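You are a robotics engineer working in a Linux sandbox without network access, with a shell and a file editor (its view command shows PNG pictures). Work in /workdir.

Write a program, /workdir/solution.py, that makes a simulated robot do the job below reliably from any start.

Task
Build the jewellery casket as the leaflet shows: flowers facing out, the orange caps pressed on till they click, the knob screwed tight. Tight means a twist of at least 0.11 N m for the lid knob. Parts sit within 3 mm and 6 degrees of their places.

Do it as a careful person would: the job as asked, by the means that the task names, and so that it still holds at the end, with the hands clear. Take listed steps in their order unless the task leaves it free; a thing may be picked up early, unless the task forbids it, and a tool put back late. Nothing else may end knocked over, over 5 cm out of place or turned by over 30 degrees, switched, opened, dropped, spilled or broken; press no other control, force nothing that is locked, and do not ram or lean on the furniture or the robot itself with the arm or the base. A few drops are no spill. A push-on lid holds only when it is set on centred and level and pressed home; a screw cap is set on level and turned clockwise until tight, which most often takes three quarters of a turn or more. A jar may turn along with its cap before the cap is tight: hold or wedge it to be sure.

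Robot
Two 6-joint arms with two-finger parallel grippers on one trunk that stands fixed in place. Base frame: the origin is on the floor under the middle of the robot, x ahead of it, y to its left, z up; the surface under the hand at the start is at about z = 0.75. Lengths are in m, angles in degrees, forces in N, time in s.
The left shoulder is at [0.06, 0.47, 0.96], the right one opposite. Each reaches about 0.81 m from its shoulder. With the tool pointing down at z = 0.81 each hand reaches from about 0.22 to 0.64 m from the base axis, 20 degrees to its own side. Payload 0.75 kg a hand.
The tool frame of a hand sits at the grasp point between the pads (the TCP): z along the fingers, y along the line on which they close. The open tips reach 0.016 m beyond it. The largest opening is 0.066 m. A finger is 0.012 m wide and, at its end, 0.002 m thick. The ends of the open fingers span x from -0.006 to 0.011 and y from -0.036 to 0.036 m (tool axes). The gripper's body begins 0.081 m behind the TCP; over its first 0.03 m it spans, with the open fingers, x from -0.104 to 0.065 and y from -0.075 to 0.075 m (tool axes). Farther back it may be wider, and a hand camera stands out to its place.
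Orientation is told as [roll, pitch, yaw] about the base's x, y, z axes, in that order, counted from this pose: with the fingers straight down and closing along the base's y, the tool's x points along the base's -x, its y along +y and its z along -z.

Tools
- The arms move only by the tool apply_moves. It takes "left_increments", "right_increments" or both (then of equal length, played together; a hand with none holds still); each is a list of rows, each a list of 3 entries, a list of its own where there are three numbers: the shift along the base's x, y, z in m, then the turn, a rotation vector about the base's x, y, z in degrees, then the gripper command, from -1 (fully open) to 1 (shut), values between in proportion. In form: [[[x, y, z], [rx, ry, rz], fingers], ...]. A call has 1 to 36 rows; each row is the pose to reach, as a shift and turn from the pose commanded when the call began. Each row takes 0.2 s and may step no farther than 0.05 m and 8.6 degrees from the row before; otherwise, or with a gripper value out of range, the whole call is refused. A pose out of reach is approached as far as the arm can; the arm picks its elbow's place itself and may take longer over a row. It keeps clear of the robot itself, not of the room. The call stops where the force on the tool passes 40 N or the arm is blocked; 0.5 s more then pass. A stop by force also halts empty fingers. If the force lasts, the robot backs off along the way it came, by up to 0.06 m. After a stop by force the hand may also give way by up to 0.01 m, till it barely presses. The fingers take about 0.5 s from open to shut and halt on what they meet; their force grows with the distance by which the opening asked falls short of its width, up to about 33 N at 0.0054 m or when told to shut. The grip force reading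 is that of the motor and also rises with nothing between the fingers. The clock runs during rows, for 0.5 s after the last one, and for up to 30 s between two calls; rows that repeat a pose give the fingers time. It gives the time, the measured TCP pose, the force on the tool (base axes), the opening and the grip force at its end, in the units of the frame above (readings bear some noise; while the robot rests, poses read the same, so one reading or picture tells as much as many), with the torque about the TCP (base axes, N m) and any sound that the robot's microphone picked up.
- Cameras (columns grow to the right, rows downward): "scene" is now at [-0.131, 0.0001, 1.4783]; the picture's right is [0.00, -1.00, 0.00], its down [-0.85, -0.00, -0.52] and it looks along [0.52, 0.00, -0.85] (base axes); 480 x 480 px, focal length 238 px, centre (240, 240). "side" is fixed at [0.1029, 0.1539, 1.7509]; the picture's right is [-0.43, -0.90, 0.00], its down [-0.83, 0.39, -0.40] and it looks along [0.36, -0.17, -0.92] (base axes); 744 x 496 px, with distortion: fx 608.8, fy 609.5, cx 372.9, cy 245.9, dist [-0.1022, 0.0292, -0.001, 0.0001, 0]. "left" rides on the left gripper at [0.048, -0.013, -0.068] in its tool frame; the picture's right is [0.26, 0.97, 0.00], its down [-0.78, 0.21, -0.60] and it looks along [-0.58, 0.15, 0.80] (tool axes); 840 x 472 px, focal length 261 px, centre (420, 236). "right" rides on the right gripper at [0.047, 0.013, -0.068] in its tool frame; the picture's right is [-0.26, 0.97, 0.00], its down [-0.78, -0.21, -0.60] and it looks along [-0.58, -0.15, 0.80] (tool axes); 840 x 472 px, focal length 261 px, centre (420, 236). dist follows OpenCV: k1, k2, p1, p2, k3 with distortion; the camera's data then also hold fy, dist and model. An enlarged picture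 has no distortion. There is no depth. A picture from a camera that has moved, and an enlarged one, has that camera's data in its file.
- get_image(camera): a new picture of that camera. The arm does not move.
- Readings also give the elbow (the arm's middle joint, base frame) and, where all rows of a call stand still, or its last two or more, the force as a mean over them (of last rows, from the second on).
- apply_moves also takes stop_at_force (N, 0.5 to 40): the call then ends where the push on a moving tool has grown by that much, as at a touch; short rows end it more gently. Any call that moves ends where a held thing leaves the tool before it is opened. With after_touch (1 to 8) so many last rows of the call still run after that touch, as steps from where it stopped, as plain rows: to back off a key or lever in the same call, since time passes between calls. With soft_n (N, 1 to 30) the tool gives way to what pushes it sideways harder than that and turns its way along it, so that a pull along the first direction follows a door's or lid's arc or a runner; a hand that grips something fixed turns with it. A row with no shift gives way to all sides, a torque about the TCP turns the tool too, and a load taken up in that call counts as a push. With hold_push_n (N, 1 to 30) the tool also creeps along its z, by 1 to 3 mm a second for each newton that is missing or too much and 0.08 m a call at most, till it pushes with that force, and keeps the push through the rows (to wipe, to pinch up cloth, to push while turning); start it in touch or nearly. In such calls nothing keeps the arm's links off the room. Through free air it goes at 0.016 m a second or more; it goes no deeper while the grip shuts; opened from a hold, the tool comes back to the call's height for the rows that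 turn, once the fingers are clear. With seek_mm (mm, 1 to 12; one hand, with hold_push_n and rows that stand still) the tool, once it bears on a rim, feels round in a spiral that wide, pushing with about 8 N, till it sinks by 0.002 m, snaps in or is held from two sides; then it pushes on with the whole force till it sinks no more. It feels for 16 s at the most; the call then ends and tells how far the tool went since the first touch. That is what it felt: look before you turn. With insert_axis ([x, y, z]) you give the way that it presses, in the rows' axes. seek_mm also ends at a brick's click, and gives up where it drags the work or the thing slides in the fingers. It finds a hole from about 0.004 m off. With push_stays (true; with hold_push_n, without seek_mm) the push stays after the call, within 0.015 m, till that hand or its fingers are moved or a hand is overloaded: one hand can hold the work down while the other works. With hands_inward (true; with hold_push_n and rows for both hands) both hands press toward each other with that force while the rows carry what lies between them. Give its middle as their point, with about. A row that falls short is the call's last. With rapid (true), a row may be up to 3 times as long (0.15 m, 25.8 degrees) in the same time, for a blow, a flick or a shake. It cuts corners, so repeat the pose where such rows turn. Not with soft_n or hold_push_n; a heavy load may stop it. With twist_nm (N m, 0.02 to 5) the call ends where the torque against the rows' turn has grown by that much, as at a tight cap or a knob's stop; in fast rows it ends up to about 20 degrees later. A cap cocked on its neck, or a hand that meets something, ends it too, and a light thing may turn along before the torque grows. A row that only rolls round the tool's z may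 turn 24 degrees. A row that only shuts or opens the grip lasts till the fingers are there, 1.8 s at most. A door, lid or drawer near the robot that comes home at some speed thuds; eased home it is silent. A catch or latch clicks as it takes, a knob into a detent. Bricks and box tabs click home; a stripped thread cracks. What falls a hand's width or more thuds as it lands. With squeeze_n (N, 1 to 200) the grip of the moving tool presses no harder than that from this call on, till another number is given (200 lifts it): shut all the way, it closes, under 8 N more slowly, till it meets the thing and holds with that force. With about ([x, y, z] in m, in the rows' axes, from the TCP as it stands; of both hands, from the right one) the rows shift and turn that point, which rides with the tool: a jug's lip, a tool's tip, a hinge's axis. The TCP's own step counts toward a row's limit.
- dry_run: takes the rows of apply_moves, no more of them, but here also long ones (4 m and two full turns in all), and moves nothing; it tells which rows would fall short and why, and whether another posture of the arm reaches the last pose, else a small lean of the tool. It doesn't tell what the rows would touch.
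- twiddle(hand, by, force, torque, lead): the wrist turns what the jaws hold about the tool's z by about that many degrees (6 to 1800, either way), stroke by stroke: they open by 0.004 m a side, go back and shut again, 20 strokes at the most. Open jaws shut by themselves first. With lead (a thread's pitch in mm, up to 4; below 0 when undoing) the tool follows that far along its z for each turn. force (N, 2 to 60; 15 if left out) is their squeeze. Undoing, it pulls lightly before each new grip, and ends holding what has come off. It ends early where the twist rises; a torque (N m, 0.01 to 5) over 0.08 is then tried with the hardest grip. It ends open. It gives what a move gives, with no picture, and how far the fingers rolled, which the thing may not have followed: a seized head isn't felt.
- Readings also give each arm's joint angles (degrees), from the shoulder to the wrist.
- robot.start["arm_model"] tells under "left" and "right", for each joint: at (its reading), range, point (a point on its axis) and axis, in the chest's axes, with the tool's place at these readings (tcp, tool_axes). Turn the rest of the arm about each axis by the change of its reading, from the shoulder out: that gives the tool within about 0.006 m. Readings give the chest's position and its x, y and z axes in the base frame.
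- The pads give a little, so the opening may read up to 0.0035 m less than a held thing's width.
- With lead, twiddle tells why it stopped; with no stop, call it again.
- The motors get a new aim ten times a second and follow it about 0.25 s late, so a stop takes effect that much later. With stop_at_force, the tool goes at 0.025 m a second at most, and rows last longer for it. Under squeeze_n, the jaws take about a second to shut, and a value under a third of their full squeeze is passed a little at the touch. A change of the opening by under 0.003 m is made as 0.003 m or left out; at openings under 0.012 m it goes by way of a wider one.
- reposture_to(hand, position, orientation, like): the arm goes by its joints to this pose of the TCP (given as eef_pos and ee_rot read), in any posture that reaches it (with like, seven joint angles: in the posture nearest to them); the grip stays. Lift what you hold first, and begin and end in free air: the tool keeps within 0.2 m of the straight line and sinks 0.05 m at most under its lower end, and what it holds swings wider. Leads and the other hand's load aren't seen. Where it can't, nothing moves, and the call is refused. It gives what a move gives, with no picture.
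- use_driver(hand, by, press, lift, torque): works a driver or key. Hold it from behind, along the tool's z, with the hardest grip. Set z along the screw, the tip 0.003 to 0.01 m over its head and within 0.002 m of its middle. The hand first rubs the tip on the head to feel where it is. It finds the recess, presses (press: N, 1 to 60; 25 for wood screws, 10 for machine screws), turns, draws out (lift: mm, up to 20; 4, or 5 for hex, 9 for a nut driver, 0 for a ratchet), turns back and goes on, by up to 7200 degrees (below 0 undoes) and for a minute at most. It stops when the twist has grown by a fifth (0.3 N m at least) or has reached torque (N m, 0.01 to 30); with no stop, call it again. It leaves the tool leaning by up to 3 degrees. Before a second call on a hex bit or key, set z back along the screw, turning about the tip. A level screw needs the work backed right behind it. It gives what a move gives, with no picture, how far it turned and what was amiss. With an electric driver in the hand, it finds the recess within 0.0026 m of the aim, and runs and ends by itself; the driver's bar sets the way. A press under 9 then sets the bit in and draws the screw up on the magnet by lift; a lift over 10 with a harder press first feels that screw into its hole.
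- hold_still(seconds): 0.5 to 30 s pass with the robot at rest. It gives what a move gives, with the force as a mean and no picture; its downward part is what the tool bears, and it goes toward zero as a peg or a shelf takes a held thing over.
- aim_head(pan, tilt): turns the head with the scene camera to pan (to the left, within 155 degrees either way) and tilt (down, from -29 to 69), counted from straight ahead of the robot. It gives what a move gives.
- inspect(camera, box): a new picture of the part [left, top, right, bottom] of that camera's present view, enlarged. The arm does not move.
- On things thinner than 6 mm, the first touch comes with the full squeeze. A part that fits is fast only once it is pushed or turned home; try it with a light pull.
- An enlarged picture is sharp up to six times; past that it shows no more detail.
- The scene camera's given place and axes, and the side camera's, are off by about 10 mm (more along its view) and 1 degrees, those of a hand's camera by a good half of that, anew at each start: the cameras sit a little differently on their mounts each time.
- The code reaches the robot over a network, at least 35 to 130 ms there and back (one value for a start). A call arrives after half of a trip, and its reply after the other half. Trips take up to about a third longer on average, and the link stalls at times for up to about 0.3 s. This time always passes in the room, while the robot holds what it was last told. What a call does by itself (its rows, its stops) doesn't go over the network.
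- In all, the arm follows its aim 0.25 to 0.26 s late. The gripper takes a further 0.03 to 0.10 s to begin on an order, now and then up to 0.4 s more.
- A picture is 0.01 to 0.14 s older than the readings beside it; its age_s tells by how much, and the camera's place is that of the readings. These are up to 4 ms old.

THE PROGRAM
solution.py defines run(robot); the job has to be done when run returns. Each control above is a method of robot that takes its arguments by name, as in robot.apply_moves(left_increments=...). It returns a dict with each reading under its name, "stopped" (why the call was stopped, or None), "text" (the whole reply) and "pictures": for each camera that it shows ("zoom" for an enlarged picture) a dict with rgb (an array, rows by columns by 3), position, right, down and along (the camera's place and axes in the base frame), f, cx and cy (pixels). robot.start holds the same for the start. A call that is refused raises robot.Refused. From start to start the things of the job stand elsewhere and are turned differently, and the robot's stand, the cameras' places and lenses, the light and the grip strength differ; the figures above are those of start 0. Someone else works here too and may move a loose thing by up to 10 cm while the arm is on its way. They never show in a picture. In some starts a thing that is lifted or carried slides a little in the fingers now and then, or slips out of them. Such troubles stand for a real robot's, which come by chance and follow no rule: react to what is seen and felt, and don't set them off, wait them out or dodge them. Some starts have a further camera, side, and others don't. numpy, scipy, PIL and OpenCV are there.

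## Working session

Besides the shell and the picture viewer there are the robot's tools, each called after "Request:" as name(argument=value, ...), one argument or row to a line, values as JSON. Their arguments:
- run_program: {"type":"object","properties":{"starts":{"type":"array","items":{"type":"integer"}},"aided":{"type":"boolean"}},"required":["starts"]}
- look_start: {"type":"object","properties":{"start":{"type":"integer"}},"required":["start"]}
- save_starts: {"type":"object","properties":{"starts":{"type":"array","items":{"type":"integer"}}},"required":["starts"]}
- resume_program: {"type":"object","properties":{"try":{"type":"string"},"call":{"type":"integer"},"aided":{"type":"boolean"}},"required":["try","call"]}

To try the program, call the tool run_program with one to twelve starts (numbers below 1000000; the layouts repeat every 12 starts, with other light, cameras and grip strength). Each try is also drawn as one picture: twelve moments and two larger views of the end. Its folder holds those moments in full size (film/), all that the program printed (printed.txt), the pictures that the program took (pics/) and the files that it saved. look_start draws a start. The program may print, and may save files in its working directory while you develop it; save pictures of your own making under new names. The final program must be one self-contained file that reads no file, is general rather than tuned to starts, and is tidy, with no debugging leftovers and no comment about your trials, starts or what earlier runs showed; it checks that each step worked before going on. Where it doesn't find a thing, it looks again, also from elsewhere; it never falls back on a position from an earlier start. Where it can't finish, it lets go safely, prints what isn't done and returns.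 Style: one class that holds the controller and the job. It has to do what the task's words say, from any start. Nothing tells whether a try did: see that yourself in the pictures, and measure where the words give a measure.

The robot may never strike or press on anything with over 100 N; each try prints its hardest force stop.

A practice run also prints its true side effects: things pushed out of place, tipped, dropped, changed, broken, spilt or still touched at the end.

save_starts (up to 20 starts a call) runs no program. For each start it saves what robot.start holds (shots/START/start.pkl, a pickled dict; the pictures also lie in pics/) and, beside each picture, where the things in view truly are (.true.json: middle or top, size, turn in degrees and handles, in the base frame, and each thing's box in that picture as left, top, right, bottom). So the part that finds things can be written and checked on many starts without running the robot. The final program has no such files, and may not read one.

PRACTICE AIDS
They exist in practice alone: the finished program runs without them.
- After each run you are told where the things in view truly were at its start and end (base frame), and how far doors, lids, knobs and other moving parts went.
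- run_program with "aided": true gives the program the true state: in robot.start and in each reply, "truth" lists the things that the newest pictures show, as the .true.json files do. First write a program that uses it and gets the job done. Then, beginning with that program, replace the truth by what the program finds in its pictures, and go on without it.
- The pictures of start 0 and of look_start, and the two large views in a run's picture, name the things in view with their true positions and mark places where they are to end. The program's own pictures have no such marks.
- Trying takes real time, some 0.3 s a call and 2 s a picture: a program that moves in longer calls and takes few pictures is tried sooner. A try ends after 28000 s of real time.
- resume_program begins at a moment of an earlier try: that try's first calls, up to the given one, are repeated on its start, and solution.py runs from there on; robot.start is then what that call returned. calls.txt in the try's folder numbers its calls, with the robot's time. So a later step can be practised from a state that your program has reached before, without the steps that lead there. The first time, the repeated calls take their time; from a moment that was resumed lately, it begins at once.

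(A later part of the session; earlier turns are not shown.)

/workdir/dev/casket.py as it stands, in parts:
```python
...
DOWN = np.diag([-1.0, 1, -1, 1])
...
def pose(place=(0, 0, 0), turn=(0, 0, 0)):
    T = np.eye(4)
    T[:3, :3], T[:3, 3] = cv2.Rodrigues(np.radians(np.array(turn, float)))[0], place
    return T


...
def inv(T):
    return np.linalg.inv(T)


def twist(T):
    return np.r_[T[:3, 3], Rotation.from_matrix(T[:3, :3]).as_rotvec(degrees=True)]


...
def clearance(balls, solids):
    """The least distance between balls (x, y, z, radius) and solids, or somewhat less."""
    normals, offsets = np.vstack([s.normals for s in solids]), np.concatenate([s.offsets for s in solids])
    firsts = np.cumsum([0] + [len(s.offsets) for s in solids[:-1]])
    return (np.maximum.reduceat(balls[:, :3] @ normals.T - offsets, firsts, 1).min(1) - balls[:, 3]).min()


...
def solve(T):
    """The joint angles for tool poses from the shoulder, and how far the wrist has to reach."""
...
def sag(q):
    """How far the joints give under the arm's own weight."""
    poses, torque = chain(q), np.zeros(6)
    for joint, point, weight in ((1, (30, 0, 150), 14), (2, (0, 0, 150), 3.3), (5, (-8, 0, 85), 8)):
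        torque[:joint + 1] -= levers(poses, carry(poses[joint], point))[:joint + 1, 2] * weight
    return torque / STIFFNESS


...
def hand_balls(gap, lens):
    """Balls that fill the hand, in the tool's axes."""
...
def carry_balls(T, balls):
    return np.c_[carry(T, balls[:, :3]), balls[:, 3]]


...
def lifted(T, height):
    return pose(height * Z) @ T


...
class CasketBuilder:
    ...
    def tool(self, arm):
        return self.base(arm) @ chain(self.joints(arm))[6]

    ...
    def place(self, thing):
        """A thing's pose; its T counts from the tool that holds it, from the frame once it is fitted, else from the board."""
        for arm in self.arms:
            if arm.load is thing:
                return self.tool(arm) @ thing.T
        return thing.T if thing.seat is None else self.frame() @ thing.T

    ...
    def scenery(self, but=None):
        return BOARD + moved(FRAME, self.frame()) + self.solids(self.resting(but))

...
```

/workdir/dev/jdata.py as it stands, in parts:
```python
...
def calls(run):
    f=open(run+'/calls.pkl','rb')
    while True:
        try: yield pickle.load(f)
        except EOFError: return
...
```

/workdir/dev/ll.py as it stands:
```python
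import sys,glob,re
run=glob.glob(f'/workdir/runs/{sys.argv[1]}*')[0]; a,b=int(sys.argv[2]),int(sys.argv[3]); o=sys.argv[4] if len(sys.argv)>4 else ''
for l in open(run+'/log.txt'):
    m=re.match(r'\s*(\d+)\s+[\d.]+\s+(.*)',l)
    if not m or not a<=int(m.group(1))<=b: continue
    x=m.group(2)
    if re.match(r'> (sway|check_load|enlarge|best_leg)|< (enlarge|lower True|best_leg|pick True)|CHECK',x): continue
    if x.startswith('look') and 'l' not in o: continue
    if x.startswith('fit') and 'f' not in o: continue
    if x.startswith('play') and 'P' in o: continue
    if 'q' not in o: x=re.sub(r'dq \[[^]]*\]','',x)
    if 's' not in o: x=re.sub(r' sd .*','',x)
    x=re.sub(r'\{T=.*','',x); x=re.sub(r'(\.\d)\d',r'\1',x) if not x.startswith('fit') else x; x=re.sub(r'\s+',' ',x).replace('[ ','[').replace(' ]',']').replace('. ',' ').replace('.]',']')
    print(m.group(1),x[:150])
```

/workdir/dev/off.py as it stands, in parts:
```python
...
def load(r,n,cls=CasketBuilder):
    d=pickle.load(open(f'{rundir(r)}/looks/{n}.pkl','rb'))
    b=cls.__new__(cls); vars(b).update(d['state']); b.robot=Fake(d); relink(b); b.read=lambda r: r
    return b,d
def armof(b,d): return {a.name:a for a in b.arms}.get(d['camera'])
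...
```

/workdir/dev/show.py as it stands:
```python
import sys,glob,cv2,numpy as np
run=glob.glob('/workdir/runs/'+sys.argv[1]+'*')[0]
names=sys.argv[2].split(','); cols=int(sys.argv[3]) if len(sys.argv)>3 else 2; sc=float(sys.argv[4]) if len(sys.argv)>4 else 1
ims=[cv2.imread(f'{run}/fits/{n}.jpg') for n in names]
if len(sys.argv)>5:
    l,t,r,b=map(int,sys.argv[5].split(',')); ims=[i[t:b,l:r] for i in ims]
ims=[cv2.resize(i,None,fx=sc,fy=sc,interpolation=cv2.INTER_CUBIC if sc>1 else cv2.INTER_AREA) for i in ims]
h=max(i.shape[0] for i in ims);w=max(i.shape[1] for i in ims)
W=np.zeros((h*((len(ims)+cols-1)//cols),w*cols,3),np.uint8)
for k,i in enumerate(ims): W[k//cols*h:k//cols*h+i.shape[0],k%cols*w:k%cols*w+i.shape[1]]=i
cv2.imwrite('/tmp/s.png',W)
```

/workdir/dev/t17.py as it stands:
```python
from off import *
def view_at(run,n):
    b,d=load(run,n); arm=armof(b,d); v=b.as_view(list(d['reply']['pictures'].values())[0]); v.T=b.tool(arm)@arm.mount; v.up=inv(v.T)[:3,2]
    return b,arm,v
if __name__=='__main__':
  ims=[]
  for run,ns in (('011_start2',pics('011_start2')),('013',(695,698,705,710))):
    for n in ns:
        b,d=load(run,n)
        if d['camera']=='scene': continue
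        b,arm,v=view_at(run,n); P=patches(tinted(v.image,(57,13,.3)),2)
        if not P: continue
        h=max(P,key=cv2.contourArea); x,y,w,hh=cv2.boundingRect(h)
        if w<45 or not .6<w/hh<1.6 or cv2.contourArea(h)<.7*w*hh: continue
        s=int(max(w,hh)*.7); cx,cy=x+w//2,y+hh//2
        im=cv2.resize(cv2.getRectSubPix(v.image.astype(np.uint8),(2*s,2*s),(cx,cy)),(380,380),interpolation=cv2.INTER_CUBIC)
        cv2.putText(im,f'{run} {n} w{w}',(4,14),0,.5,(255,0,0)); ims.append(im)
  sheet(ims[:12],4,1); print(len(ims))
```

View /tmp/s.png

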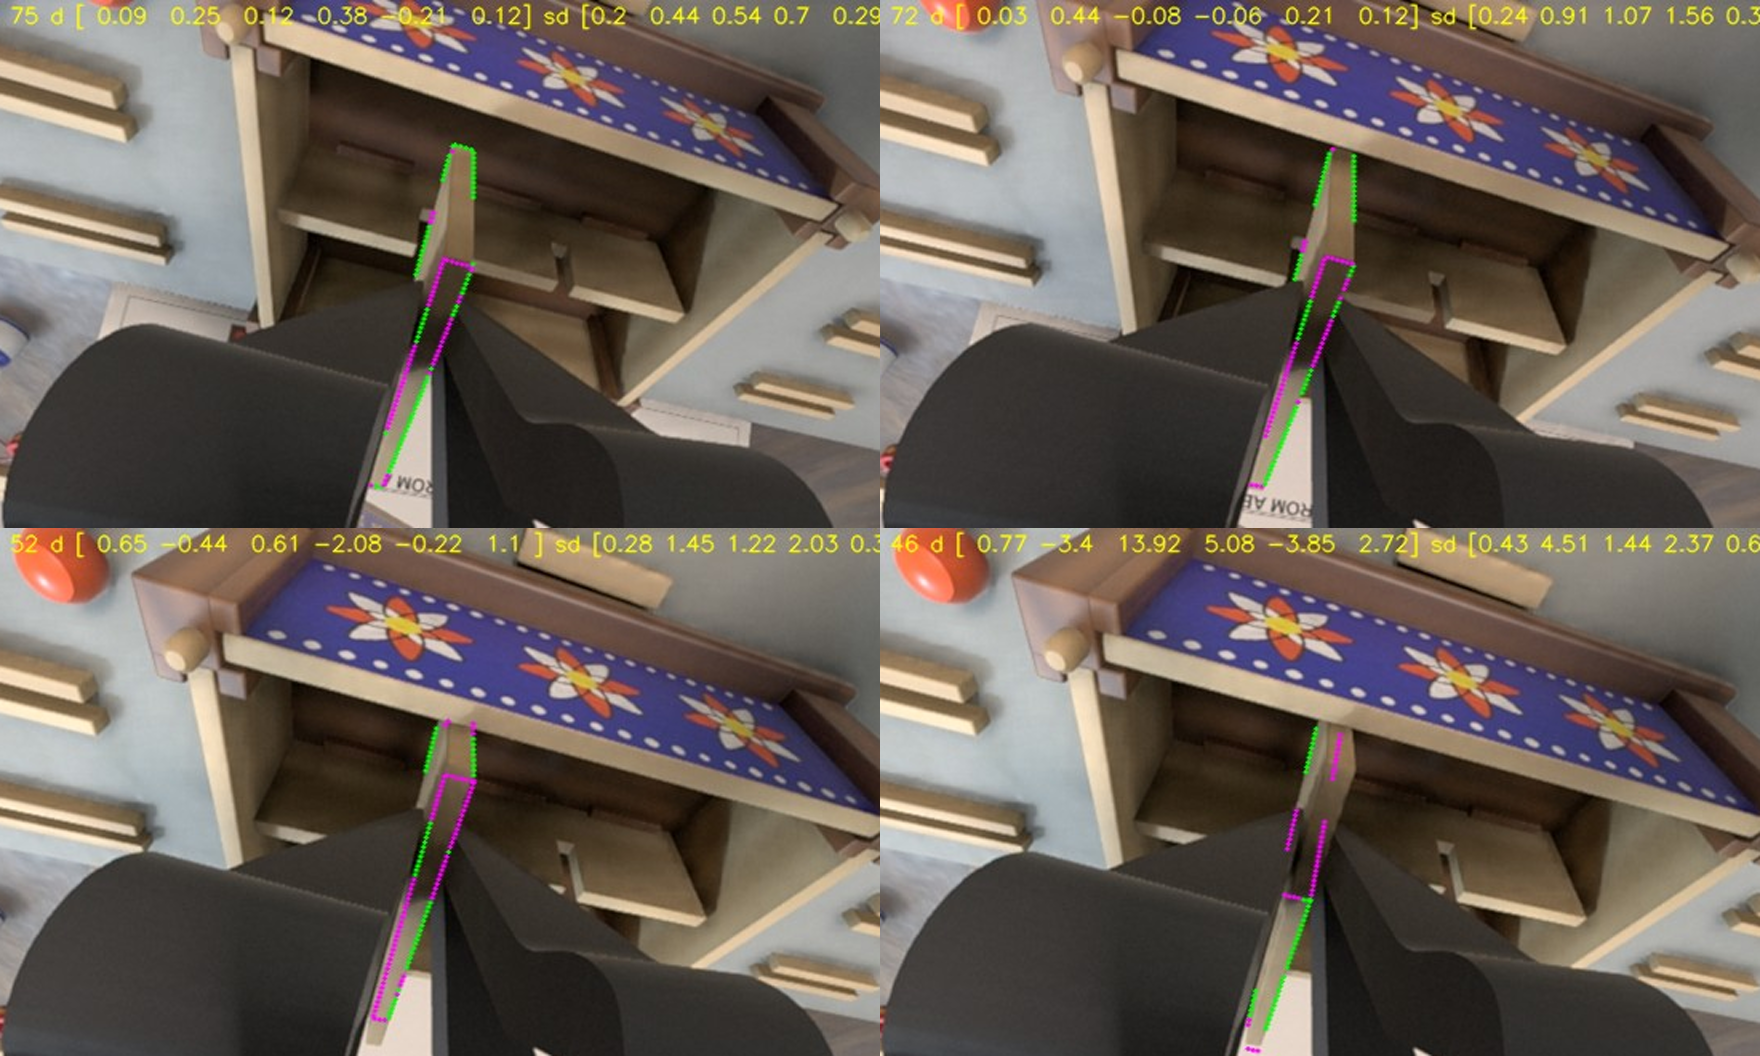

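```bash
cd /workdir/dev; cat > jq.py <<'E'
import sys,pickle,glob
from dbg import *
run=glob.glob(f'/workdir/runs/{sys.argv[1]}*')[0]; a,b=int(sys.argv[2]),int(sys.argv[3])
f=open(run+'/calls.pkl','rb'); aim={}; prev=None
sh={'left':pose((60,470,960)),'right':pose((60,-470,960))}
while 1:
    try: n,name,kw,r=pickle.load(f)
    except EOFError: break
    if name=='reposture_to': aim[kw['hand']]=pose(np.array(kw['position'])*1000,Rotation.from_euler('xyz',kw['orientation'],degrees=True).as_rotvec(degrees=True))@DOWN
    if name=='apply_moves':
        h='left' if 'left_increments' in kw else 'right'; row=kw[h+'_increments'][-1]
        T=pose(turn=row[1])@aim[h]; T[:3,3]=aim[h][:3,3]+np.array(row[0])*1000; aim[h]=T
        c,reach=solve(inv(sh[h])@T)
        q=solve(inv(sh[h])@pose(np.array(r[h+'_eef_pos'])*1000,Rotation.from_euler('xyz',r[h+'_ee_rot'],degrees=True).as_rotvec(degrees=True))@DOWN)[0]
        if a<=n<=b: print(n,h[0],f'{reach:.0f}','dc',c-prev[0],'dq',q-prev[1],'c-q+sag',c-q+sag(q))
        prev=c,q
print(q)
E
python3 jq.py 020_start13 329 352; python3 ll.py 020_start21 37 77 f | cut -c1-130
```

```text
329 l 573 dc [ 0.4   2.02 -0.86 -1.33 -0.85  0.86] dq [ 0.33  2.35 -1.15 -0.79 -0.42  0.29] c-q+sag [ 0.32  1.02  0.11 -0.46 -0.24  0.5 ]
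332 l 569 dc [-0.3  -2.73  1.89  0.14 -1.36 -0.49] dq [ 0.07 -0.49  1.52 -0.33 -1.37 -0.05] c-q+sag [-0.05 -1.23  0.47  0.   -0.23  0.06]
333 l 569 dc [-0.17  2.62  0.11  0.27 -0.18 -0.07] dq [-0.12  0.2   0.06  0.15 -0.13 -0.01] c-q+sag [-0.1   1.19  0.52  0.12 -0.28  0.01]
334 l 569 dc [ 0.1   0.09  0.15 -0.06 -0.24 -0.2 ] dq [-0.05  0.13  0.03  0.02 -0.01 -0.08] c-q+sag [ 0.05  1.16  0.64  0.03 -0.52 -0.12]
335 l 569 dc [ 0.34 -1.16  0.13  0.02 -0.21  0.12] dq [ 0.11 -0.05  0.38  0.11 -0.53 -0.16] c-q+sag [ 0.28  0.05  0.39 -0.06 -0.19  0.16]
336 l 569 dc [-0.28  1.31 -0.39 -0.12 -0.16  0.22] dq [ 0.01  0.15 -0.22 -0.01 -0.36  0.03] c-q+sag [-0.01  1.21  0.22 -0.16  0.01  0.34]
337 l 569 dc [ 0.28 -1.21  0.49  0.23 -0.   -0.34] dq [ 0.05 -0.07  0.25  0.1   0.18 -0.12] c-q+sag [ 0.22  0.07  0.46 -0.04 -0.18  0.12]
338 l 567 dc [-0.59 -1.67  0.82 -0.15 -0.42 -0.36] dq [-0.35 -0.3   0.89 -0.05 -0.53 -0.4 ] c-q+sag [-0.02 -1.31  0.39 -0.14 -0.07  0.17]
339 l 568 dc [ 0.45  2.64 -0.39  0.19 -0.26  0.36] dq [ 0.28  0.25 -0.34  0.09 -0.24  0.26] c-q+sag [ 0.15  1.08  0.34 -0.04 -0.08  0.27]
340 l 567 dc [ 0.   -1.08  0.56  0.06 -0.02 -0.27] dq [ 0.05  0.06  0.11 -0.2   0.47 -0.02] c-q+sag [ 0.1  -0.06  0.78  0.23 -0.58  0.02]
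343 l 574 dc [ 0.59  3.03 -4.29 -1.96  3.34  2.01] dq [ 0.36  1.2  -2.98 -1.27  2.41  1.37] c-q+sag [ 0.33  1.78 -0.52 -0.44  0.35  0.65]
344 l 575 dc [-0.33  0.02 -0.13 -0.06  0.15  0.08] dq [ 0.02  0.45 -0.94 -0.21  0.61  0.33] c-q+sag [-0.02  1.36  0.29 -0.29 -0.12  0.4 ]
345 l 573 dc [ 0.02 -1.36  0.74 -0.02 -0.44 -0.4 ] dq [-0.06  0.04  0.71  0.03 -0.62 -0.06] c-q+sag [ 0.06 -0.04  0.31 -0.34  0.06  0.06]
346 l 574 dc [ 0.32  1.49 -0.31  0.   -0.06 -0.06] dq [ 0.03 -0.01  0.02 -0.13 -0.13 -0.12] c-q+sag [ 0.35  1.46 -0.02 -0.22  0.13  0.12]
347 l 574 dc [-0.45  0.    0.02  0.   -0.24  0.41] dq [-0.01  0.17 -0.13  0.04 -0.13  0.17] c-q+sag [-0.09  1.29  0.13 -0.26  0.02  0.36]
348 l 573 dc [ 0.45 -1.29  0.53  0.31  0.27 -0.36] dq [-0.01  0.03  0.45  0.09 -0.14  0.  ] c-q+sag [ 0.37 -0.03  0.21 -0.04  0.43 -0.  ]
349 l 573 dc [ 0.    1.5  -0.21 -0.27 -0.76 -0.25] dq [-0.03 -0.02  0.08  0.02 -0.18 -0.13] c-q+sag [ 0.39  1.49 -0.08 -0.33 -0.14 -0.13]
350 l 574 dc [-0.45  0.   -0.19  0.   -0.04  0.12] dq [ 0.22  0.43 -0.8  -0.24  0.17  0.04] c-q+sag [-0.27  1.07  0.54 -0.09 -0.35 -0.04]
351 l 573 dc [ 0.   -2.63  0.65  0.    0.37 -0.15] dq [-0.18 -0.62  1.17 -0.16 -0.17 -0.2 ] c-q+sag [-0.09 -0.95  0.02  0.07  0.18  0.  ]
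352 l 574 dc [-0.    2.67 -0.61  0.   -0.06 -0.02] dq [-0.2   0.69 -0.5   0.13  0.18 -0.27] c-q+sag [ 0.11  1.03 -0.09 -0.06 -0.06  0.25]
[-35.73  33.88  83.3  -22.66  62.49  95.42]
37 play 6 at [-104.2 98.8 95.5] miss [-0.0 0.3 0.2] [-0.0 -0.1 -0.0] F [-1 0 -4] gap 18.9
37 > pick {thing=long panel arm=right grip=T[-0 57.4 47.7 100.8 100.8 -41.7] to=T[50 -0 10 -0 0 180] drop=0 cost=8.0 girth=5 seat=
38 play 27 at [-302.9 551.6 280.7] miss [0.1 0.8 0.0] [-0.0 0.0 -0.3] F [6 2 2] gap 18.9
39 play 31 at [-104.8 21.9 92.0] miss [-0.5 0.2 -0.6] [-0.0 0.0 -0.1] F [-6 -6 2] gap 66.1
39 > locate right long panel
41 fit1 share 0.79 n 397 d [-2.49 3.7 -0.68 0.51 0.83 0.67]
41 fit2 share 0.94 n 171 d [0.74 1.43 -0.02 -0 0.01 0.05]
42 play 3 at [-103.8 19.6 72.8] miss [1.1 -0.6 1.1] [0.0 -0.3 -0.1] F [-2 0 4] gap 29.0
44 fit1 share 0.86 n 393 d [0.05 -0.17 -0.15 0.02 -0.06 0.06]
44 fit2 share 0.82 n 151 d [0.16 -0.19 0.36 -0.05 0.05 -0.09]
45 play 3 at [-105.4 20.8 57.2] miss [-0.2 0.4 1.2] [-0.0 0.0 0.0] F [-2 -2 2] gap 18.9
45 > settle right T[-105.2 20.4 48.0 -100.7 100.7 41.7] speed=4
46 play 4 at [-106.1 21.3 47.9] miss [-0.9 0.8 -0.0] [0.1 0.0 0.0] F [0 1 2] gap 18.9
49 fit1 share 0.82 n 367 d [0.09 -0.4 -0.1 -0.02 0.07 0.02]
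49 fit2 share 0.94 n 131 d [0.45 -0.01 0.06 0.04 0.05 -0.03]
49 > raise_load right
50 play 5 at [-106.9 76.4 26.5] miss [-1.2 -1.4 -1.8] [-0.1 0.4 -0.2] F [-2 -1 -4] gap 3.8
50 > slide_in right T[50 -0 10 -0 0 180]
51 play 17 at [50.0 1.3 89.5] miss [0.0 0.1 4.0] [0.2 -0.5 0.1] F [3 1 2] gap 3.8
51 > see_load right True
53 fit1 share 0.79 n 216 d [1.15 1.57 1.35 0.13 -0.09 0.02]
53 fit2 share 0.79 n 122 d [0.12 -0.03 0.05 -0.03 0.02 0.07]
53 fit3 share 0.93 n 128 d [0.41 0.04 -0.21 0.27 -0.01 0.39]
53 < see_load True
53 > enter right T[50 -0 10 -0 0 180] T[0 -1.1 53.5 -2.0 0 0] [0.3,0.6] 
54 play 5 at [51.4 1.3 69.5] miss [1.3 0.1 -0.9] [-0.1 -0.0 0.0] F [-14 -7 1] gap 3.8
54 > see_load right True
56 fit1 share 0.75 n 231 d [-0.36 0.95 -0.78 0.05 0 -0.14]
56 fit2 share 0.78 n 156 d [-0.04 0.18 -0.05 -0 -0.02 -0.15]
56 fit3 share 0.88 n 120 d [0.04 -0.01 -0.07 0.11 -0.18 0.01]
56 < see_load True
56 > line_up right T[50.1 1.2 63.5 -0 -3.2 179.9] [[0 70.4 0],[-0 -70.4 -0]] 2 [0.3,0.6]
57 play 3 at [50.2 1.6 66.1] miss [0.0 0.4 -0.2] [0.3 -0.0 0] F [16 7 -2] gap 3.8
57 > lower right T[50.1 1.2 60.5 -0 -3.2 179.9] 
58 play 2 at [50.3 0.2 61.4] miss [0.1 -0.9 -2.2] [-0.2 0.2 -0.1] F [-14 -7 1] gap 3.8
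59 play 2 at [50.3 1.1 61.2] miss [0.2 -0.1 1.0] [-0.0 -0 0] F [-1 -1 -1] gap 3.8
60 play 11 at [48.9 -0.7 55.9] miss [-1.1 -1.9 -4.2] [-0.3 0.2 0.1] F [-8 -4 -2] gap 3.8
60 > lower right T[50.1 -0.7 55.5 -0 -3.2 179.9] 
60 > see_load right True
62 fit1 share 0.71 n 236 d [0.29 0.15 -0.4 -0.04 -0.1 0.06]
62 fit2 share 0.74 n 169 d [0.01 0.12 -0.07 -0.01 0.01 0.03]
62 fit3 share 0.90 n 98 d [-0.06 -0.34 0.41 -0.39 -0.05 -0.11]
62 < see_load True
62 > lower right T[50.1 0.1 17 0 0 -180] 
63 play 3 at [50 -0.8 48.6] miss [-0.1 -0.9 -2.3] [-0.1 0.0 0.0] F [-14 -8 2] gap 3.8
64 play 4 at [49.1 0.0 41.2] miss [-1.0 -0.1 -1.4] [-0.0 0.5 0.1] F [-8 -3 2] gap 3.8
65 play 4 at [50.4 0.5 36.4] miss [0.2 0.4 1.2] [0.1 -0.0 0.0] F [6 1 0] gap 3.8
66 play 3 at [50.9 0.7 33.4] miss [0.8 0.6 2.9] [0.3 -0.2 -0.1] F [3 2 1] gap 3.8
67 play 3 at [50.4 -0.4 27.7] miss [0.2 -0.5 0.3] [-0.0 0.0 -0.0] F [-5 -2 2] gap 3.8
68 play 4 at [49.7 0.4 23.1] miss [-0.4 0.3 1.3] [0.2 0.1 0.0] F [-6 -3 3] gap 3.8
69 play 3 at [51.5 1.2 20.9] miss [1.4 1.1 3.7] [0.6 -0.1 -0.3] F [9 2 10] gap 3.8
70 play 11 at [50.7 1.2 20.6] miss [0.5 1.1 1.6] [0.1 0.1 -0.3] F [-12 -5 5] gap 3.8
71 play 11 at [49.9 0.7 22.6] miss [-0.2 0.6 4.0] [-0.1 -0.3 0.3] F [-12 -5 -0] gap 3.8
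72 play 11 at [50.9 1.5 20.4] miss [0.8 1.4 -0.1] [0.4 0.1 -0.3] F [11 5 8] gap 3.8
73 play 3 at [50.7 1.8 20.7] miss [0.6 1.7 4.0] [0.6 -0.1 -0.0] F [2 1 7] gap 3.8
74 play 11 at [50.2 1.2 20.7] miss [0.1 1.1 2.0] [0.4 0.1 -0.1] F [0 2 2] gap 3.8
75 play 11 at [50.6 0.8 21.1] miss [0.4 0.7 2.4] [0.1 -0.1 -0.1] F [-9 -4 -0] gap 3.8
76 play 11 at [51.3 1.8 20.7] miss [1.2 1.7 1.5] [0.5 -0.3 0.0] F [8 3 6] gap 3.8
76 < lower False
76 SETBACK Setback the long panel is stuck
76 > withdraw left
76 > withdraw right
76 > raise_load right
77 play 10 at [50.8 1.8 79.8] miss [-0.5 0.0 -1.8] [0.0 0.1 -0.1] F [-2 -2 -3] gap 3.8
77 > set_down right T[-135 10 0 -0 -0 -150]
```

```bash
cd /workdir/dev; cat > cl.py <<'E'
from off import *
r,n=sys.argv[1],int(sys.argv[2]); b,d=load(r,n); arm=armof(b,d)
T=b.tool(arm); T=lifted(T,float(sys.argv[3])-b.place(arm.load)[2,3])
balls=carry_balls(T,hand_balls(arm.gap,arm.mount[:3,3])); sol=b.scenery()+SURROUNDINGS
out=sorted((clearance(balls[i:i+1],[s]),i,k) for i in range(len(balls)) for k,s in enumerate(sol))[:8]
for c,i,k in out: print(round(c,1),hand_balls(arm.gap,arm.mount[:3,3])[i],balls[i,:3],sol[k].corners.min(0),sol[k].corners.max(0))
print(twist(T), np.degrees(np.arcsin(T[2,0])))
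E
python3 cl.py 020_start21 62 20.5; ls ../runs/020_start21/film; python3 ll.py 020_start21 124 170 | grep -v '>' | cut -c1-100 | tail -18; python3 ll.py 020_start21 124 124 | cut -c1-200;  python3 ll.py 020_start21 184 184; python3 ll.py 020_start21 225 231 | grep -v '>' | cut -c1-100
```

```text
-2.2 [ 9.79  9.33 -7.5   5.03] [ 41.12 -70.5   63.79] [ 42.13 -71.95  10.  ] [ 47.14 -66.95  61.  ]
-2.2 [ 9.79 -9.33 -7.5   5.03] [ 59.77 -70.76  63.84] [ 46.13 -82.95  10.  ] [ 58.13 -70.95  61.  ]
-2.2 [ 9.79 -9.33 -7.5   5.03] [ 59.77 -70.76  63.84] [ 53.13 -70.95  10.  ] [ 58.14 -66.95  61.  ]
-0.9 [ 8.91 -7.17  0.5   3.67] [ 57.72 -64.23  59.09] [ 53.13 -70.95  10.  ] [ 58.14 -66.95  61.  ]
-0.8 [8.91 7.17 0.5  3.67] [ 43.38 -64.03  59.05] [ 42.13 -71.95  10.  ] [ 47.14 -66.95  61.  ]
-0.0 [ 9.79  9.33 -7.5   5.03] [ 41.12 -70.5   63.79] [ 46.13 -82.95  10.  ] [ 58.13 -70.95  61.  ]
1.6 [ 10.78  11.76 -16.5    6.56] [ 38.57 -77.78  69.12] [ 46.13 -82.95  10.  ] [ 58.13 -70.95  61.  ]
1.6 [ 10.78  11.76 -16.5    6.56] [ 38.57 -77.78  69.12] [ 42.13 -71.95  10.  ] [ 47.14 -66.95  61.  ]
[ 50.61 -58.49  65.98 -98.37  99.61  43.2 ] -47.581382628450434
00_0s.png
01_20s.png
02_45s.png
03_74s.png
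04_100s.png
05_127s.png
06_155s.png
07_186s.png
08_234s.png
09_275s.png
10_337s.png
11_401s.png
155 play 3 at [50.5 1.2 49.4] miss [-0.5 -0.4 -0.0] [-0.0 0.2 -0.0] F [-14 -7 1] gap 3.8
156 play 4 at [51.7 1.4 44.5] miss [0.7 -0.2 1.0] [0.1 -0.1 -0.1] F [4 1 2] gap 3.8
157 play 3 at [50.9 1.6 40.3] miss [-0.1 -0.0 1.8] [0.1 -0.0 -0.0] F [-8 -4 2] gap 3.8
158 play 3 at [51.9 1.5 35] miss [0.8 -0.1 0.6] [0.0 -0.1 0.0] F [-14 -7 3] gap 3.8
159 play 4 at [50.8 1.1 26.3] miss [-0.2 -0.5 -2.6] [-0.0 0.4 -0.3] F [-13 -7 2] gap 3.8
160 play 4 at [51.7 2.2 22.4] miss [0.7 0.5 2.0] [0.0 0.2 -0.0] F [-8 -5 3] gap 3.8
161 play 3 at [52.5 2.7 23.6] miss [1.5 1.0 6.9] [1.2 0.2 -0.5] F [12 4 8] gap 3.8
162 play 11 at [51.8 2.9 22.6] miss [0.8 1.2 0.9] [0.4 0.2 -0.2] F [-5 -2 3] gap 3.8
163 play 3 at [52.5 3.1 22.5] miss [1.4 1.4 5.8] [0.4 -0.0 -0.1] F [3 -0 8] gap 3.8
164 play 11 at [51.2 1.8 23.6] miss [0.2 0.1 3.1] [0.1 -0.0 -0.1] F [11 6 -4] gap 3.8
165 play 11 at [51.4 4.1 22.8] miss [0.4 2.3 1.1] [0.6 0.2 -0.2] F [7 2 5] gap 3.8
166 play 3 at [51.8 4.4 23.0] miss [0.7 2.7 6.2] [0.9 0.0 -0.2] F [9 1 10] gap 3.8
167 play 11 at [51.2 1.6 22.6] miss [0.1 -0.1 1.5] [0.0 0.0 -0.1] F [2 1 -3] gap 3.8
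168 play 11 at [51.6 3.6 22.8] miss [0.6 1.9 2.2] [0.4 -0.2 0] F [7 4 5] gap 3.8
169 play 11 at [50.9 3.2 22.6] miss [-0.1 1.5 1.7] [0.5 0.2 -0.3] F [10 6 2] gap 3.8
169 < lower False
169 SETBACK Setback the long panel is stuck
170 play 10 at [50.7 2.0 79.8] miss [-0.1 -1.2 -1.8] [-0.1 0.0 0.0] F [-2 -1 -4] gap 3.8
124 play 6 at [-153.9 -102.8 96.5] miss [-0.8 -0.1 0.2] [0.0 0.1 -0.1] F [0 -0 -4] gap 18.9
124 > pick {thing=long panel arm=right grip=T[0 58.5 46.8 97.5 97.5 -45.4] to=T[50.1 0.1 10 0 -0 -179.9] drop=0 cost=8.1 girth=5 seat=T[50 -0 10 -0 0 180]
184 < overview view
184 > fit_part long panel
184 > pick {thing=long panel arm=right grip=T[-0 58.5 46.8 97.5 97.5 -45.4] to=T[51.0 1.7 10 -0 -0 -179.2] drop=0 cost=8.6 girth=5 seat=T[50 -0 10 0 0 180
225 play 3 at [51.7 1.5 24.0] miss [0.6 0.4 5.8] [0.3 -0.0 0.0] F [-11 -5 6] gap 3.8
226 play 11 at [51.2 0.2 25.2] miss [0.2 -0.8 3.2] [-0.1 0.0 -0.0] F [14 6 -4] gap 3.8
227 play 11 at [50.2 2.2 23.9] miss [-0.8 1.1 0.7] [0.3 0.0 0.1] F [-9 -3 4] gap 3.8
228 play 3 at [51.2 2.7 24.2] miss [0.1 1.6 6.2] [0.3 -0.1 0.2] F [-8 -5 5] gap 3.8
229 play 11 at [50.9 0.4 24.5] miss [-0.0 -0.6 2.2] [-0.0 0.2 -0.1] F [3 2 -3] gap 3.8
230 play 11 at [50.7 1.4 23.8] miss [-0.3 0.3 1.2] [0.2 0.1 0.0] F [-12 -3 5] gap 3.8
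231 play 11 at [52.1 1.4 24.2] miss [1.1 0.3 2.4] [0.6 0.0 -0.2] F [8 2 6] gap 3.8
231 < lower False
231 SETBACK Setback the long panel is stuck
231 Traceback (most recent call last):
```

View /workdir/runs/020_start21/film.png

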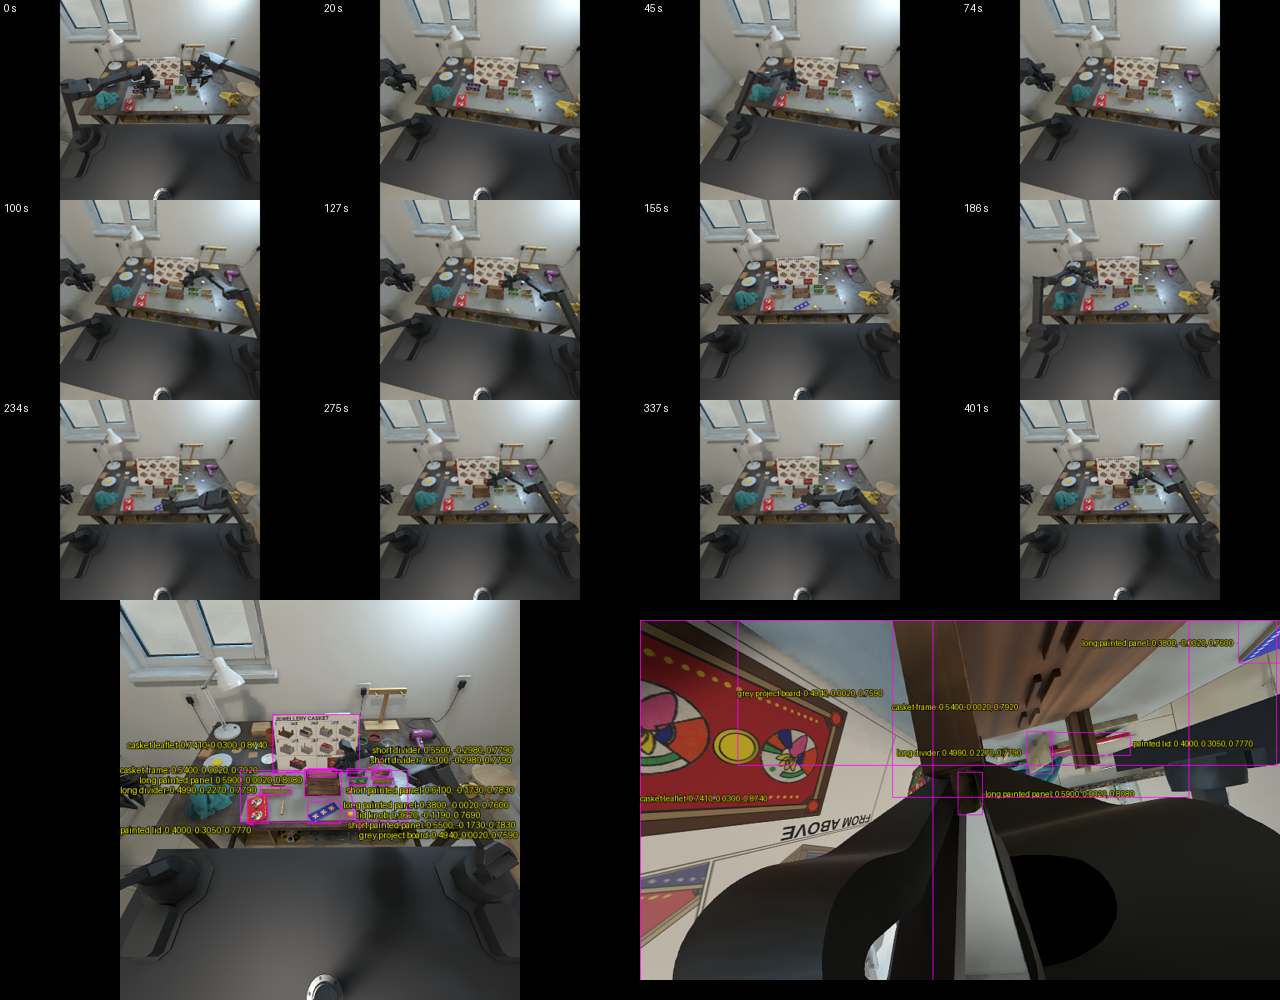

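```bash
cd /workdir/dev; python3 ll.py 020_start21 77 104 f | cut -c1-150 | grep -v 'fit[0-9][0-9]'| head -60; cat > tr.py <<'E'
import sys,pickle,glob
run=glob.glob(f'/workdir/runs/{sys.argv[1]}*')[0]; a,b=int(sys.argv[2]),int(sys.argv[3])
f=open(run+'/calls.pkl','rb'); last=None
while 1:
    try: n,name,kw,r=pickle.load(f)
    except EOFError: break
    if a<=n<=b and r.get('truth') and name in('get_image','inspect'):
        s=sorted(([round(v*1000) for v in t['centre']],round(t['yaw']),t['tilt']) for t in r['truth'] if sys.argv[4] in t['name'])
        if s!=last: print(n,*s)
        last=s
E
python3 tr.py 020_start21 70 125 'long painted'
```

```text
77 play 10 at [50.8 1.8 79.8] miss [-0.5 0.0 -1.8] [0.0 0.1 -0.1] F [-2 -2 -3] gap 3.8
77 > set_down right T[-135 10 0 -0 -0 -150]
78 play 16 at [-135.9 10.9 32.5] miss [-0.9 0.9 2.5] [0.4 0.0 0.2] F [1 0 3] gap 3.8
78 > see_load right
80 fit1 share 0.60 n 340 d [-1.9 0.39 -0.59 -0.06 0.16 0.16]
80 fit2 share 0.91 n 124 d [-0.11 0.72 -0.81 0.69 -0.06 -0.09]
80 < see_load True
81 play 4 at [-134.5 11.2 8.0] miss [0.4 1.2 1.0] [0.1 -0.1 -0.0] F [2 1 2] gap 3.8
82 play 2 at [-135.6 9.5 2.1] miss [-0.6 -0.4 -0.8] [-0.1 0.3 -0.0] F [-6 -2 1] gap 3.8
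82 > lower right T[-135 10 -2 -0 -0 -150] 
83 play 2 at [-135.0 10.1 1.4] miss [-0.0 0.1 1.3] [-0.1 0.3 -0.1] F [-5 -5 5] gap 3.8
83 < lower False
83 > release right
85 play 6 at [-108.1 -39.0 92.6] miss [-0.3 -1.2 -1.7] [-0.2 -0.1 0.0] F [-1 -1 -4] gap 18.9
85 > survey
86 play 31 at [-297.6 -551.0 285.2] miss [0.5 -0.5 -0.3] [0.0 0.1 -0.0] F [6 -2 2] gap 18.9
86 > overview
89 fit1 share 0.62 n 719 d [3.32 -13.24 -5.86 -1.44 0.2 -0.17]
89 < overview view
89 fit2 share 0.72 n 87 d [-0.28 -1.43 1.91 0.94 4.73 0.35]
89 > fit_part long panel
89 > pick {thing=long panel arm=left grip=T[0 -22.2 50.5 -124.7 124.7 5.4] to=T[-135 45 0 0 0 150] drop=0 cost=11.6 girth=5 seat=None}
90 play 29 at [-145.8 29.1 95.6] miss [0.3 -0.3 0.1] [-0.4 0.1 0.2] F [-6 8 0] gap 66.1
90 > locate left long panel
92 fit1 share 0.73 n 432 d [4.66 2.93 -0.61 -0.01 -0.23 0.4]
92 fit2 share 0.48 n 109 d [0.7 -0.03 0.01 -0.01 2.3 0.33]
93 play 3 at [-148.3 27.6 75.2] miss [0.3 -0.3 0.8] [-0.2 0.0 -0.1] F [2 -1 3] gap 29.0
95 fit1 share 0.74 n 362 d [-0.16 0.03 0.17 -0.05 0.13 0.05]
95 fit2 share 0.38 n 81 d [0.56 -0.04 -0.02 0 0.34 -0.03]
95 > lose long panel
95 SETBACK Setback the long panel is not where it was
95 > withdraw left
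96 play 5 at [-147.8 26.8 120.0] miss [0.6 -0.9 0.6] [0.0 0.0 -0.1] F [-0 -0 -4] gap 29.0
96 > withdraw right
96 > survey
97 play 29 at [-301.6 557.5 284.3] miss [0.9 2.3 -0.7] [0.1 0.0 0.1] F [4 1 2] gap 29.0
97 > overview
100 fit1 share 0.68 n 747 d [3.02 -11.29 -6.36 -1.39 -0.04 -0.16]
100 < overview view
100 fit2 share 0.71 n 86 d [-0.27 -1 1.91 1.15 4.67 0.55]
100 > sight_plate view long panel
101 fit1 share 0.35 n 54 d [-4.4 -17.35 3.01 -5.98 23.66 0.99]
102 fit1 share 0.40 n 56 d [-15.32 -3.65 -7 -1.09 27.99 -0.24]
103 fit1 share 0.34 n 44 d [16.63 -0.03 -1.14 -2.85 -22.72 -0.72]
104 fit1 share 0.96 n 23 d [8.66 -0.64 4.86 -0.5 -24.85 0.4]
104 < sight_plate [T[-175.4 -16.8 -6.1 -17.1 63.6 27.3]]
104 > fit_part long panel
104 > pick {thing=long panel arm=left grip=T[0 56.1 48.5 104.0 104.0 -37.8] to=T[-105 -130 -0 0 0 60] drop=0 cost=15.2 girth=5 seat=None}
80 ([401, 10, 813], 120, 0) ([606, 225, 783], -90, 0)
88 ([380, -2, 760], 121, 90) ([609, 227, 783], -90, 0)
119 ([380, -2, 760], 121, 90) ([436, -130, 816], -30, 4)
```

```bash
cd /workdir/dev; python3 show.py 020_start14 629_1,670_3,679_3,696_3,720_3,736_1 3 0.7 && python3 ll.py 020_start14 666 736 P | grep -v '^[0-9]* <' | cut -c1-140 | head -40
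```

```text
666 > fit_part knob
666 > pick {thing=knob arm=right grip=T[-5.1 2.9 23.0 36.4 136 -13.2] to=T[0.3 0.8 69 0 -0 89.2] drop=0 cost=4.0 girth=25.3 seat=T[0 -0 69 0
667 > locate right knob
670 > orient view knob
670 > pick {thing=knob arm=right grip=T[-11.6 3.1 16.9 156.2 -20.5 72.8] to=T[0.3 0.8 69 0 -0 89.2] drop=0 cost=3.3 girth=25.3 seat=T[-0 -0 
671 > locate right knob
674 > orient view knob
674 > pick {thing=knob arm=right grip=T[2.0 7.6 0.1 32.6 -42.4 69.9] to=T[-155.4 -240.5 12.6 38.6 -93.3 -80.1] drop=0 cost=18.8 girth=25.3 s
676 > locate right knob
679 > orient view knob
679 > lose knob
679 SETBACK Setback the knob is not where it was
679 > withdraw left
679 > withdraw right
680 > survey
681 > overview
684 > fit_part knob
684 > pick {thing=knob arm=right grip=T[-5.1 2.9 23.0 36.4 136 -13.2] to=T[0.3 0.8 69 0 -0 89.2] drop=0 cost=4.0 girth=25.3 seat=T[0 -0 69 0
685 > locate right knob
688 > orient view knob
688 > pick {thing=knob arm=right grip=T[-11.6 3.1 16.9 156.2 -20.5 72.8] to=T[0.3 0.8 69 0 -0 89.2] drop=0 cost=3.6 girth=25.3 seat=T[-0 0 6
689 > locate right knob
692 > orient view knob
692 > pick {thing=knob arm=right grip=T[-2.8 10.4 18.9 118.8 -91.2 43.2] to=T[0.3 0.8 69 -0 0 119.2] drop=0 cost=4.9 girth=25.3 seat=T[0 -0 
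693 > locate right knob
696 > orient view knob
696 > pick {thing=knob arm=right grip=T[-12.4 -3.3 14.7 -148.4 -19.5 -85.7] to=T[0.3 0.8 69 -0 0 14.2] drop=0 cost=4.1 girth=25.3 seat=T[-0 
698 > locate right knob
701 > orient view knob
701 > pick {thing=knob arm=right grip=T[-12.4 -3.3 14.7 -148.4 -19.5 -85.7] to=T[0.3 0.8 69 0 -0 14.2] drop=0 cost=4.1 girth=25.3 seat=T[0 -
703 > locate right knob
706 > orient view knob
706 > pick {thing=knob arm=right grip=T[-12.4 -3.3 14.7 -148.4 -19.5 -85.7] to=T[0.3 0.8 69 0 0 14.2] drop=0 cost=4.9 girth=25.3 seat=T[-0 -
708 > locate right knob
711 > orient view knob
711 > pick {thing=knob arm=right grip=T[2.9 -5.1 -1.0 -20.9 -36.2 -57.4] to=T[-155.6 -240.4 15.4 -71.3 -71.3 21.9] drop=0 cost=20.2 girth=25
713 > locate right knob
716 > orient view knob
716 > pick {thing=knob arm=right grip=T[-12.0 -0 16.9 163.1 -0 76.0] to=T[0.3 0.8 69 -0 0 74.2] drop=0 cost=3.3 girth=25.3 seat=T[-0 0 69 -0
717 > locate right knob
```

View /tmp/s.png

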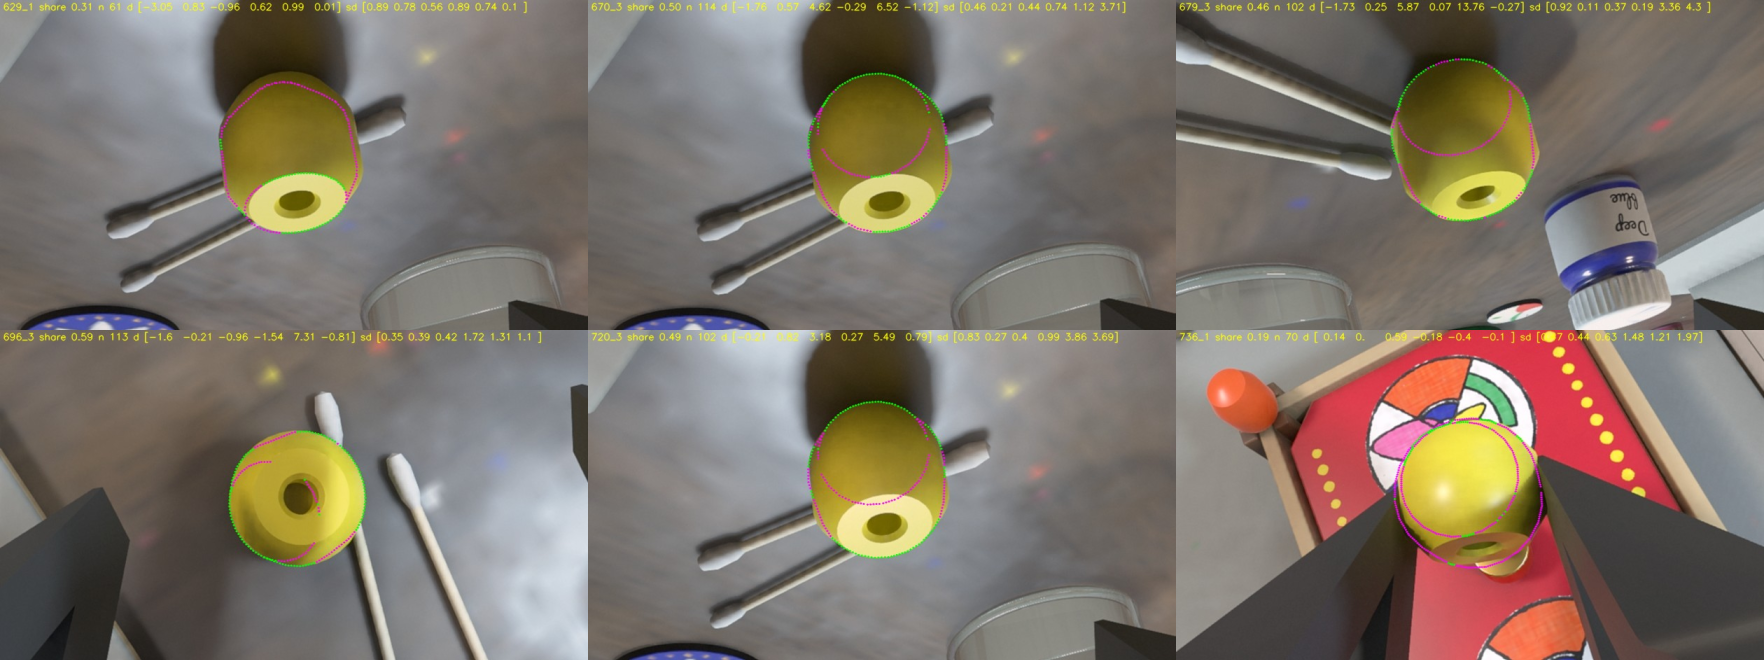

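```bash
cd /workdir/dev; grep -n 'knob' ../runs/013_start5/log.txt | head -12 | cut -c1-100; ls ../runs/013_start5/fits | tail -22 | tr '\n' ' '; grep -h '"lid knob"' -A12 ../shots/2/pics/*.true.json | tr -d ' \n' | head -c 400; echo; cat raw.py; cat t22.py | head -40
```

```text
51: 604  835.3    > sight view knob
149: 654  900.3    > sight view knob
238: 691  947.3    > sight view knob
242: 691  947.3   > best_leg knob T[ 0.  0. 69.  0.  0.  0.]
243: 691  947.3   < best_leg {thing=knob arm=left grip=T[ -0.46   0.8   22.9   81.04 140.36 -14.29] 
245: 691  947.3   > fit_part knob T[ 0.  0. 69.  0.  0.  0.]
246: 691  947.3    > best_leg knob T[ 0.  0. 69.  0.  0.  0.]
247: 691  947.3    < best_leg {thing=knob arm=left grip=T[ -0.46   0.8   22.9   81.04 140.36 -14.29]
249: 691  947.3    > pick {thing=knob arm=left grip=T[ -0.46   0.8   22.9   81.04 140.36 -14.29] to=
251: 692  955.4     > locate left knob
254: 694  956.4      > sight view knob knob
258: 695  956.4      > orient view knob
695_30.jpg 695_4.jpg 695_5.jpg 695_6.jpg 695_7.jpg 695_8.jpg 695_9.jpg 698_1.jpg 698_2.jpg 705_1.jpg 705_2.jpg 709_1.jpg 709_2.jpg 709_3.jpg 710_1.jpg 713_1.jpg 713_2.jpg 713_3.jpg 714_1.jpg 725_1.jpg 725_2.jpg 725_3.jpg {"time_s":0.0,"things":[{"name":"longpaintedpanel","centre":[0.556,0.325,0.783],"size":[0.141,0.005,0.051],"yaw":-90.0,"tilt":0,"foot_top_z":[0.758,0.809],"box":[475,282,567,324]},{"name":"longpaintedpanel","centre":[0.501,0.325,0.783],"size":[0.141,0.005,0.051],"yaw":-90.0,"tilt":0,"foot_top_z":[0.758,0.809],"box":[490,257,544,293]},{"name":"shortpaintedpanel","centre":[0.556,-0.075,0.783],"size"
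import sys,glob,cv2,pickle,numpy as np
from casket import Bag
# raw.py run:n,run:n cols scale [crop]
ims=[]
for it in sys.argv[1].split(','):
    r,n=it.split(':'); d=pickle.load(open(glob.glob(f'/workdir/runs/{r}*')[0]+f'/looks/{n}.pkl','rb'))
    ims.append(list(d['reply']['pictures'].values())[0]['rgb'][...,::-1])
cols=int(sys.argv[2]); sc=float(sys.argv[3])
if len(sys.argv)>4:
    l,t,r,b=map(int,sys.argv[4].split(',')); ims=[i[t:b,l:r] for i in ims]
ims=[cv2.resize(i,None,fx=sc,fy=sc,interpolation=cv2.INTER_CUBIC if sc>1 else cv2.INTER_AREA) for i in ims]
h=max(i.shape[0] for i in ims);w=max(i.shape[1] for i in ims)
W=np.zeros((h*((len(ims)+cols-1)//cols),w*cols,3),np.uint8)
for k,i in enumerate(ims): W[k//cols*h:k//cols*h+i.shape[0],k%cols*w:k%cols*w+i.shape[1]]=i
cv2.imwrite('/tmp/s.png',W)
from t17 import *
from scipy.optimize import least_squares
ring=np.array([(np.cos(a),np.sin(a),0) for a in np.arange(96)*np.pi/48])
def dist(uv,pts):
    h=cv2.convexHull(uv.astype(np.float32),returnPoints=False)[:,0]; P=uv[h]; e=unit(np.roll(P,-1,0)-P); n=e[:,::-1]*[1,-1]; n*=np.sign(((P-P.mean(0))*n).sum(1))[:,None]
    return (pts@n.T-(P*n).sum(1)).max(1)
b,arm,v=view_at('018',710)
knob=arm.load; T=inv(v.T)@b.place(knob); print('in tool',twist(knob.T),'cam',twist(T))
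ims=[]
for sp in ((1,2.5),(3,3),(5,5)):
    f=b.fit(v,knob.kind.solids,T,spread(*sp),moved(finger_solids(arm.gap),inv(arm.mount)),0.9,4,3); print(f.share,twist(inv(T)@f.T)); ims.append(draw(v,f,None)[100:400,270:570])
sheet(ims,3,1.4)
```

```bash
cd /workdir/dev; python3 raw.py 013:695,013:710,018:710,020_start14:679,020_start14:696,020_start14:736 3 1.3 220,40,640,420
```

```text
(no output)
```

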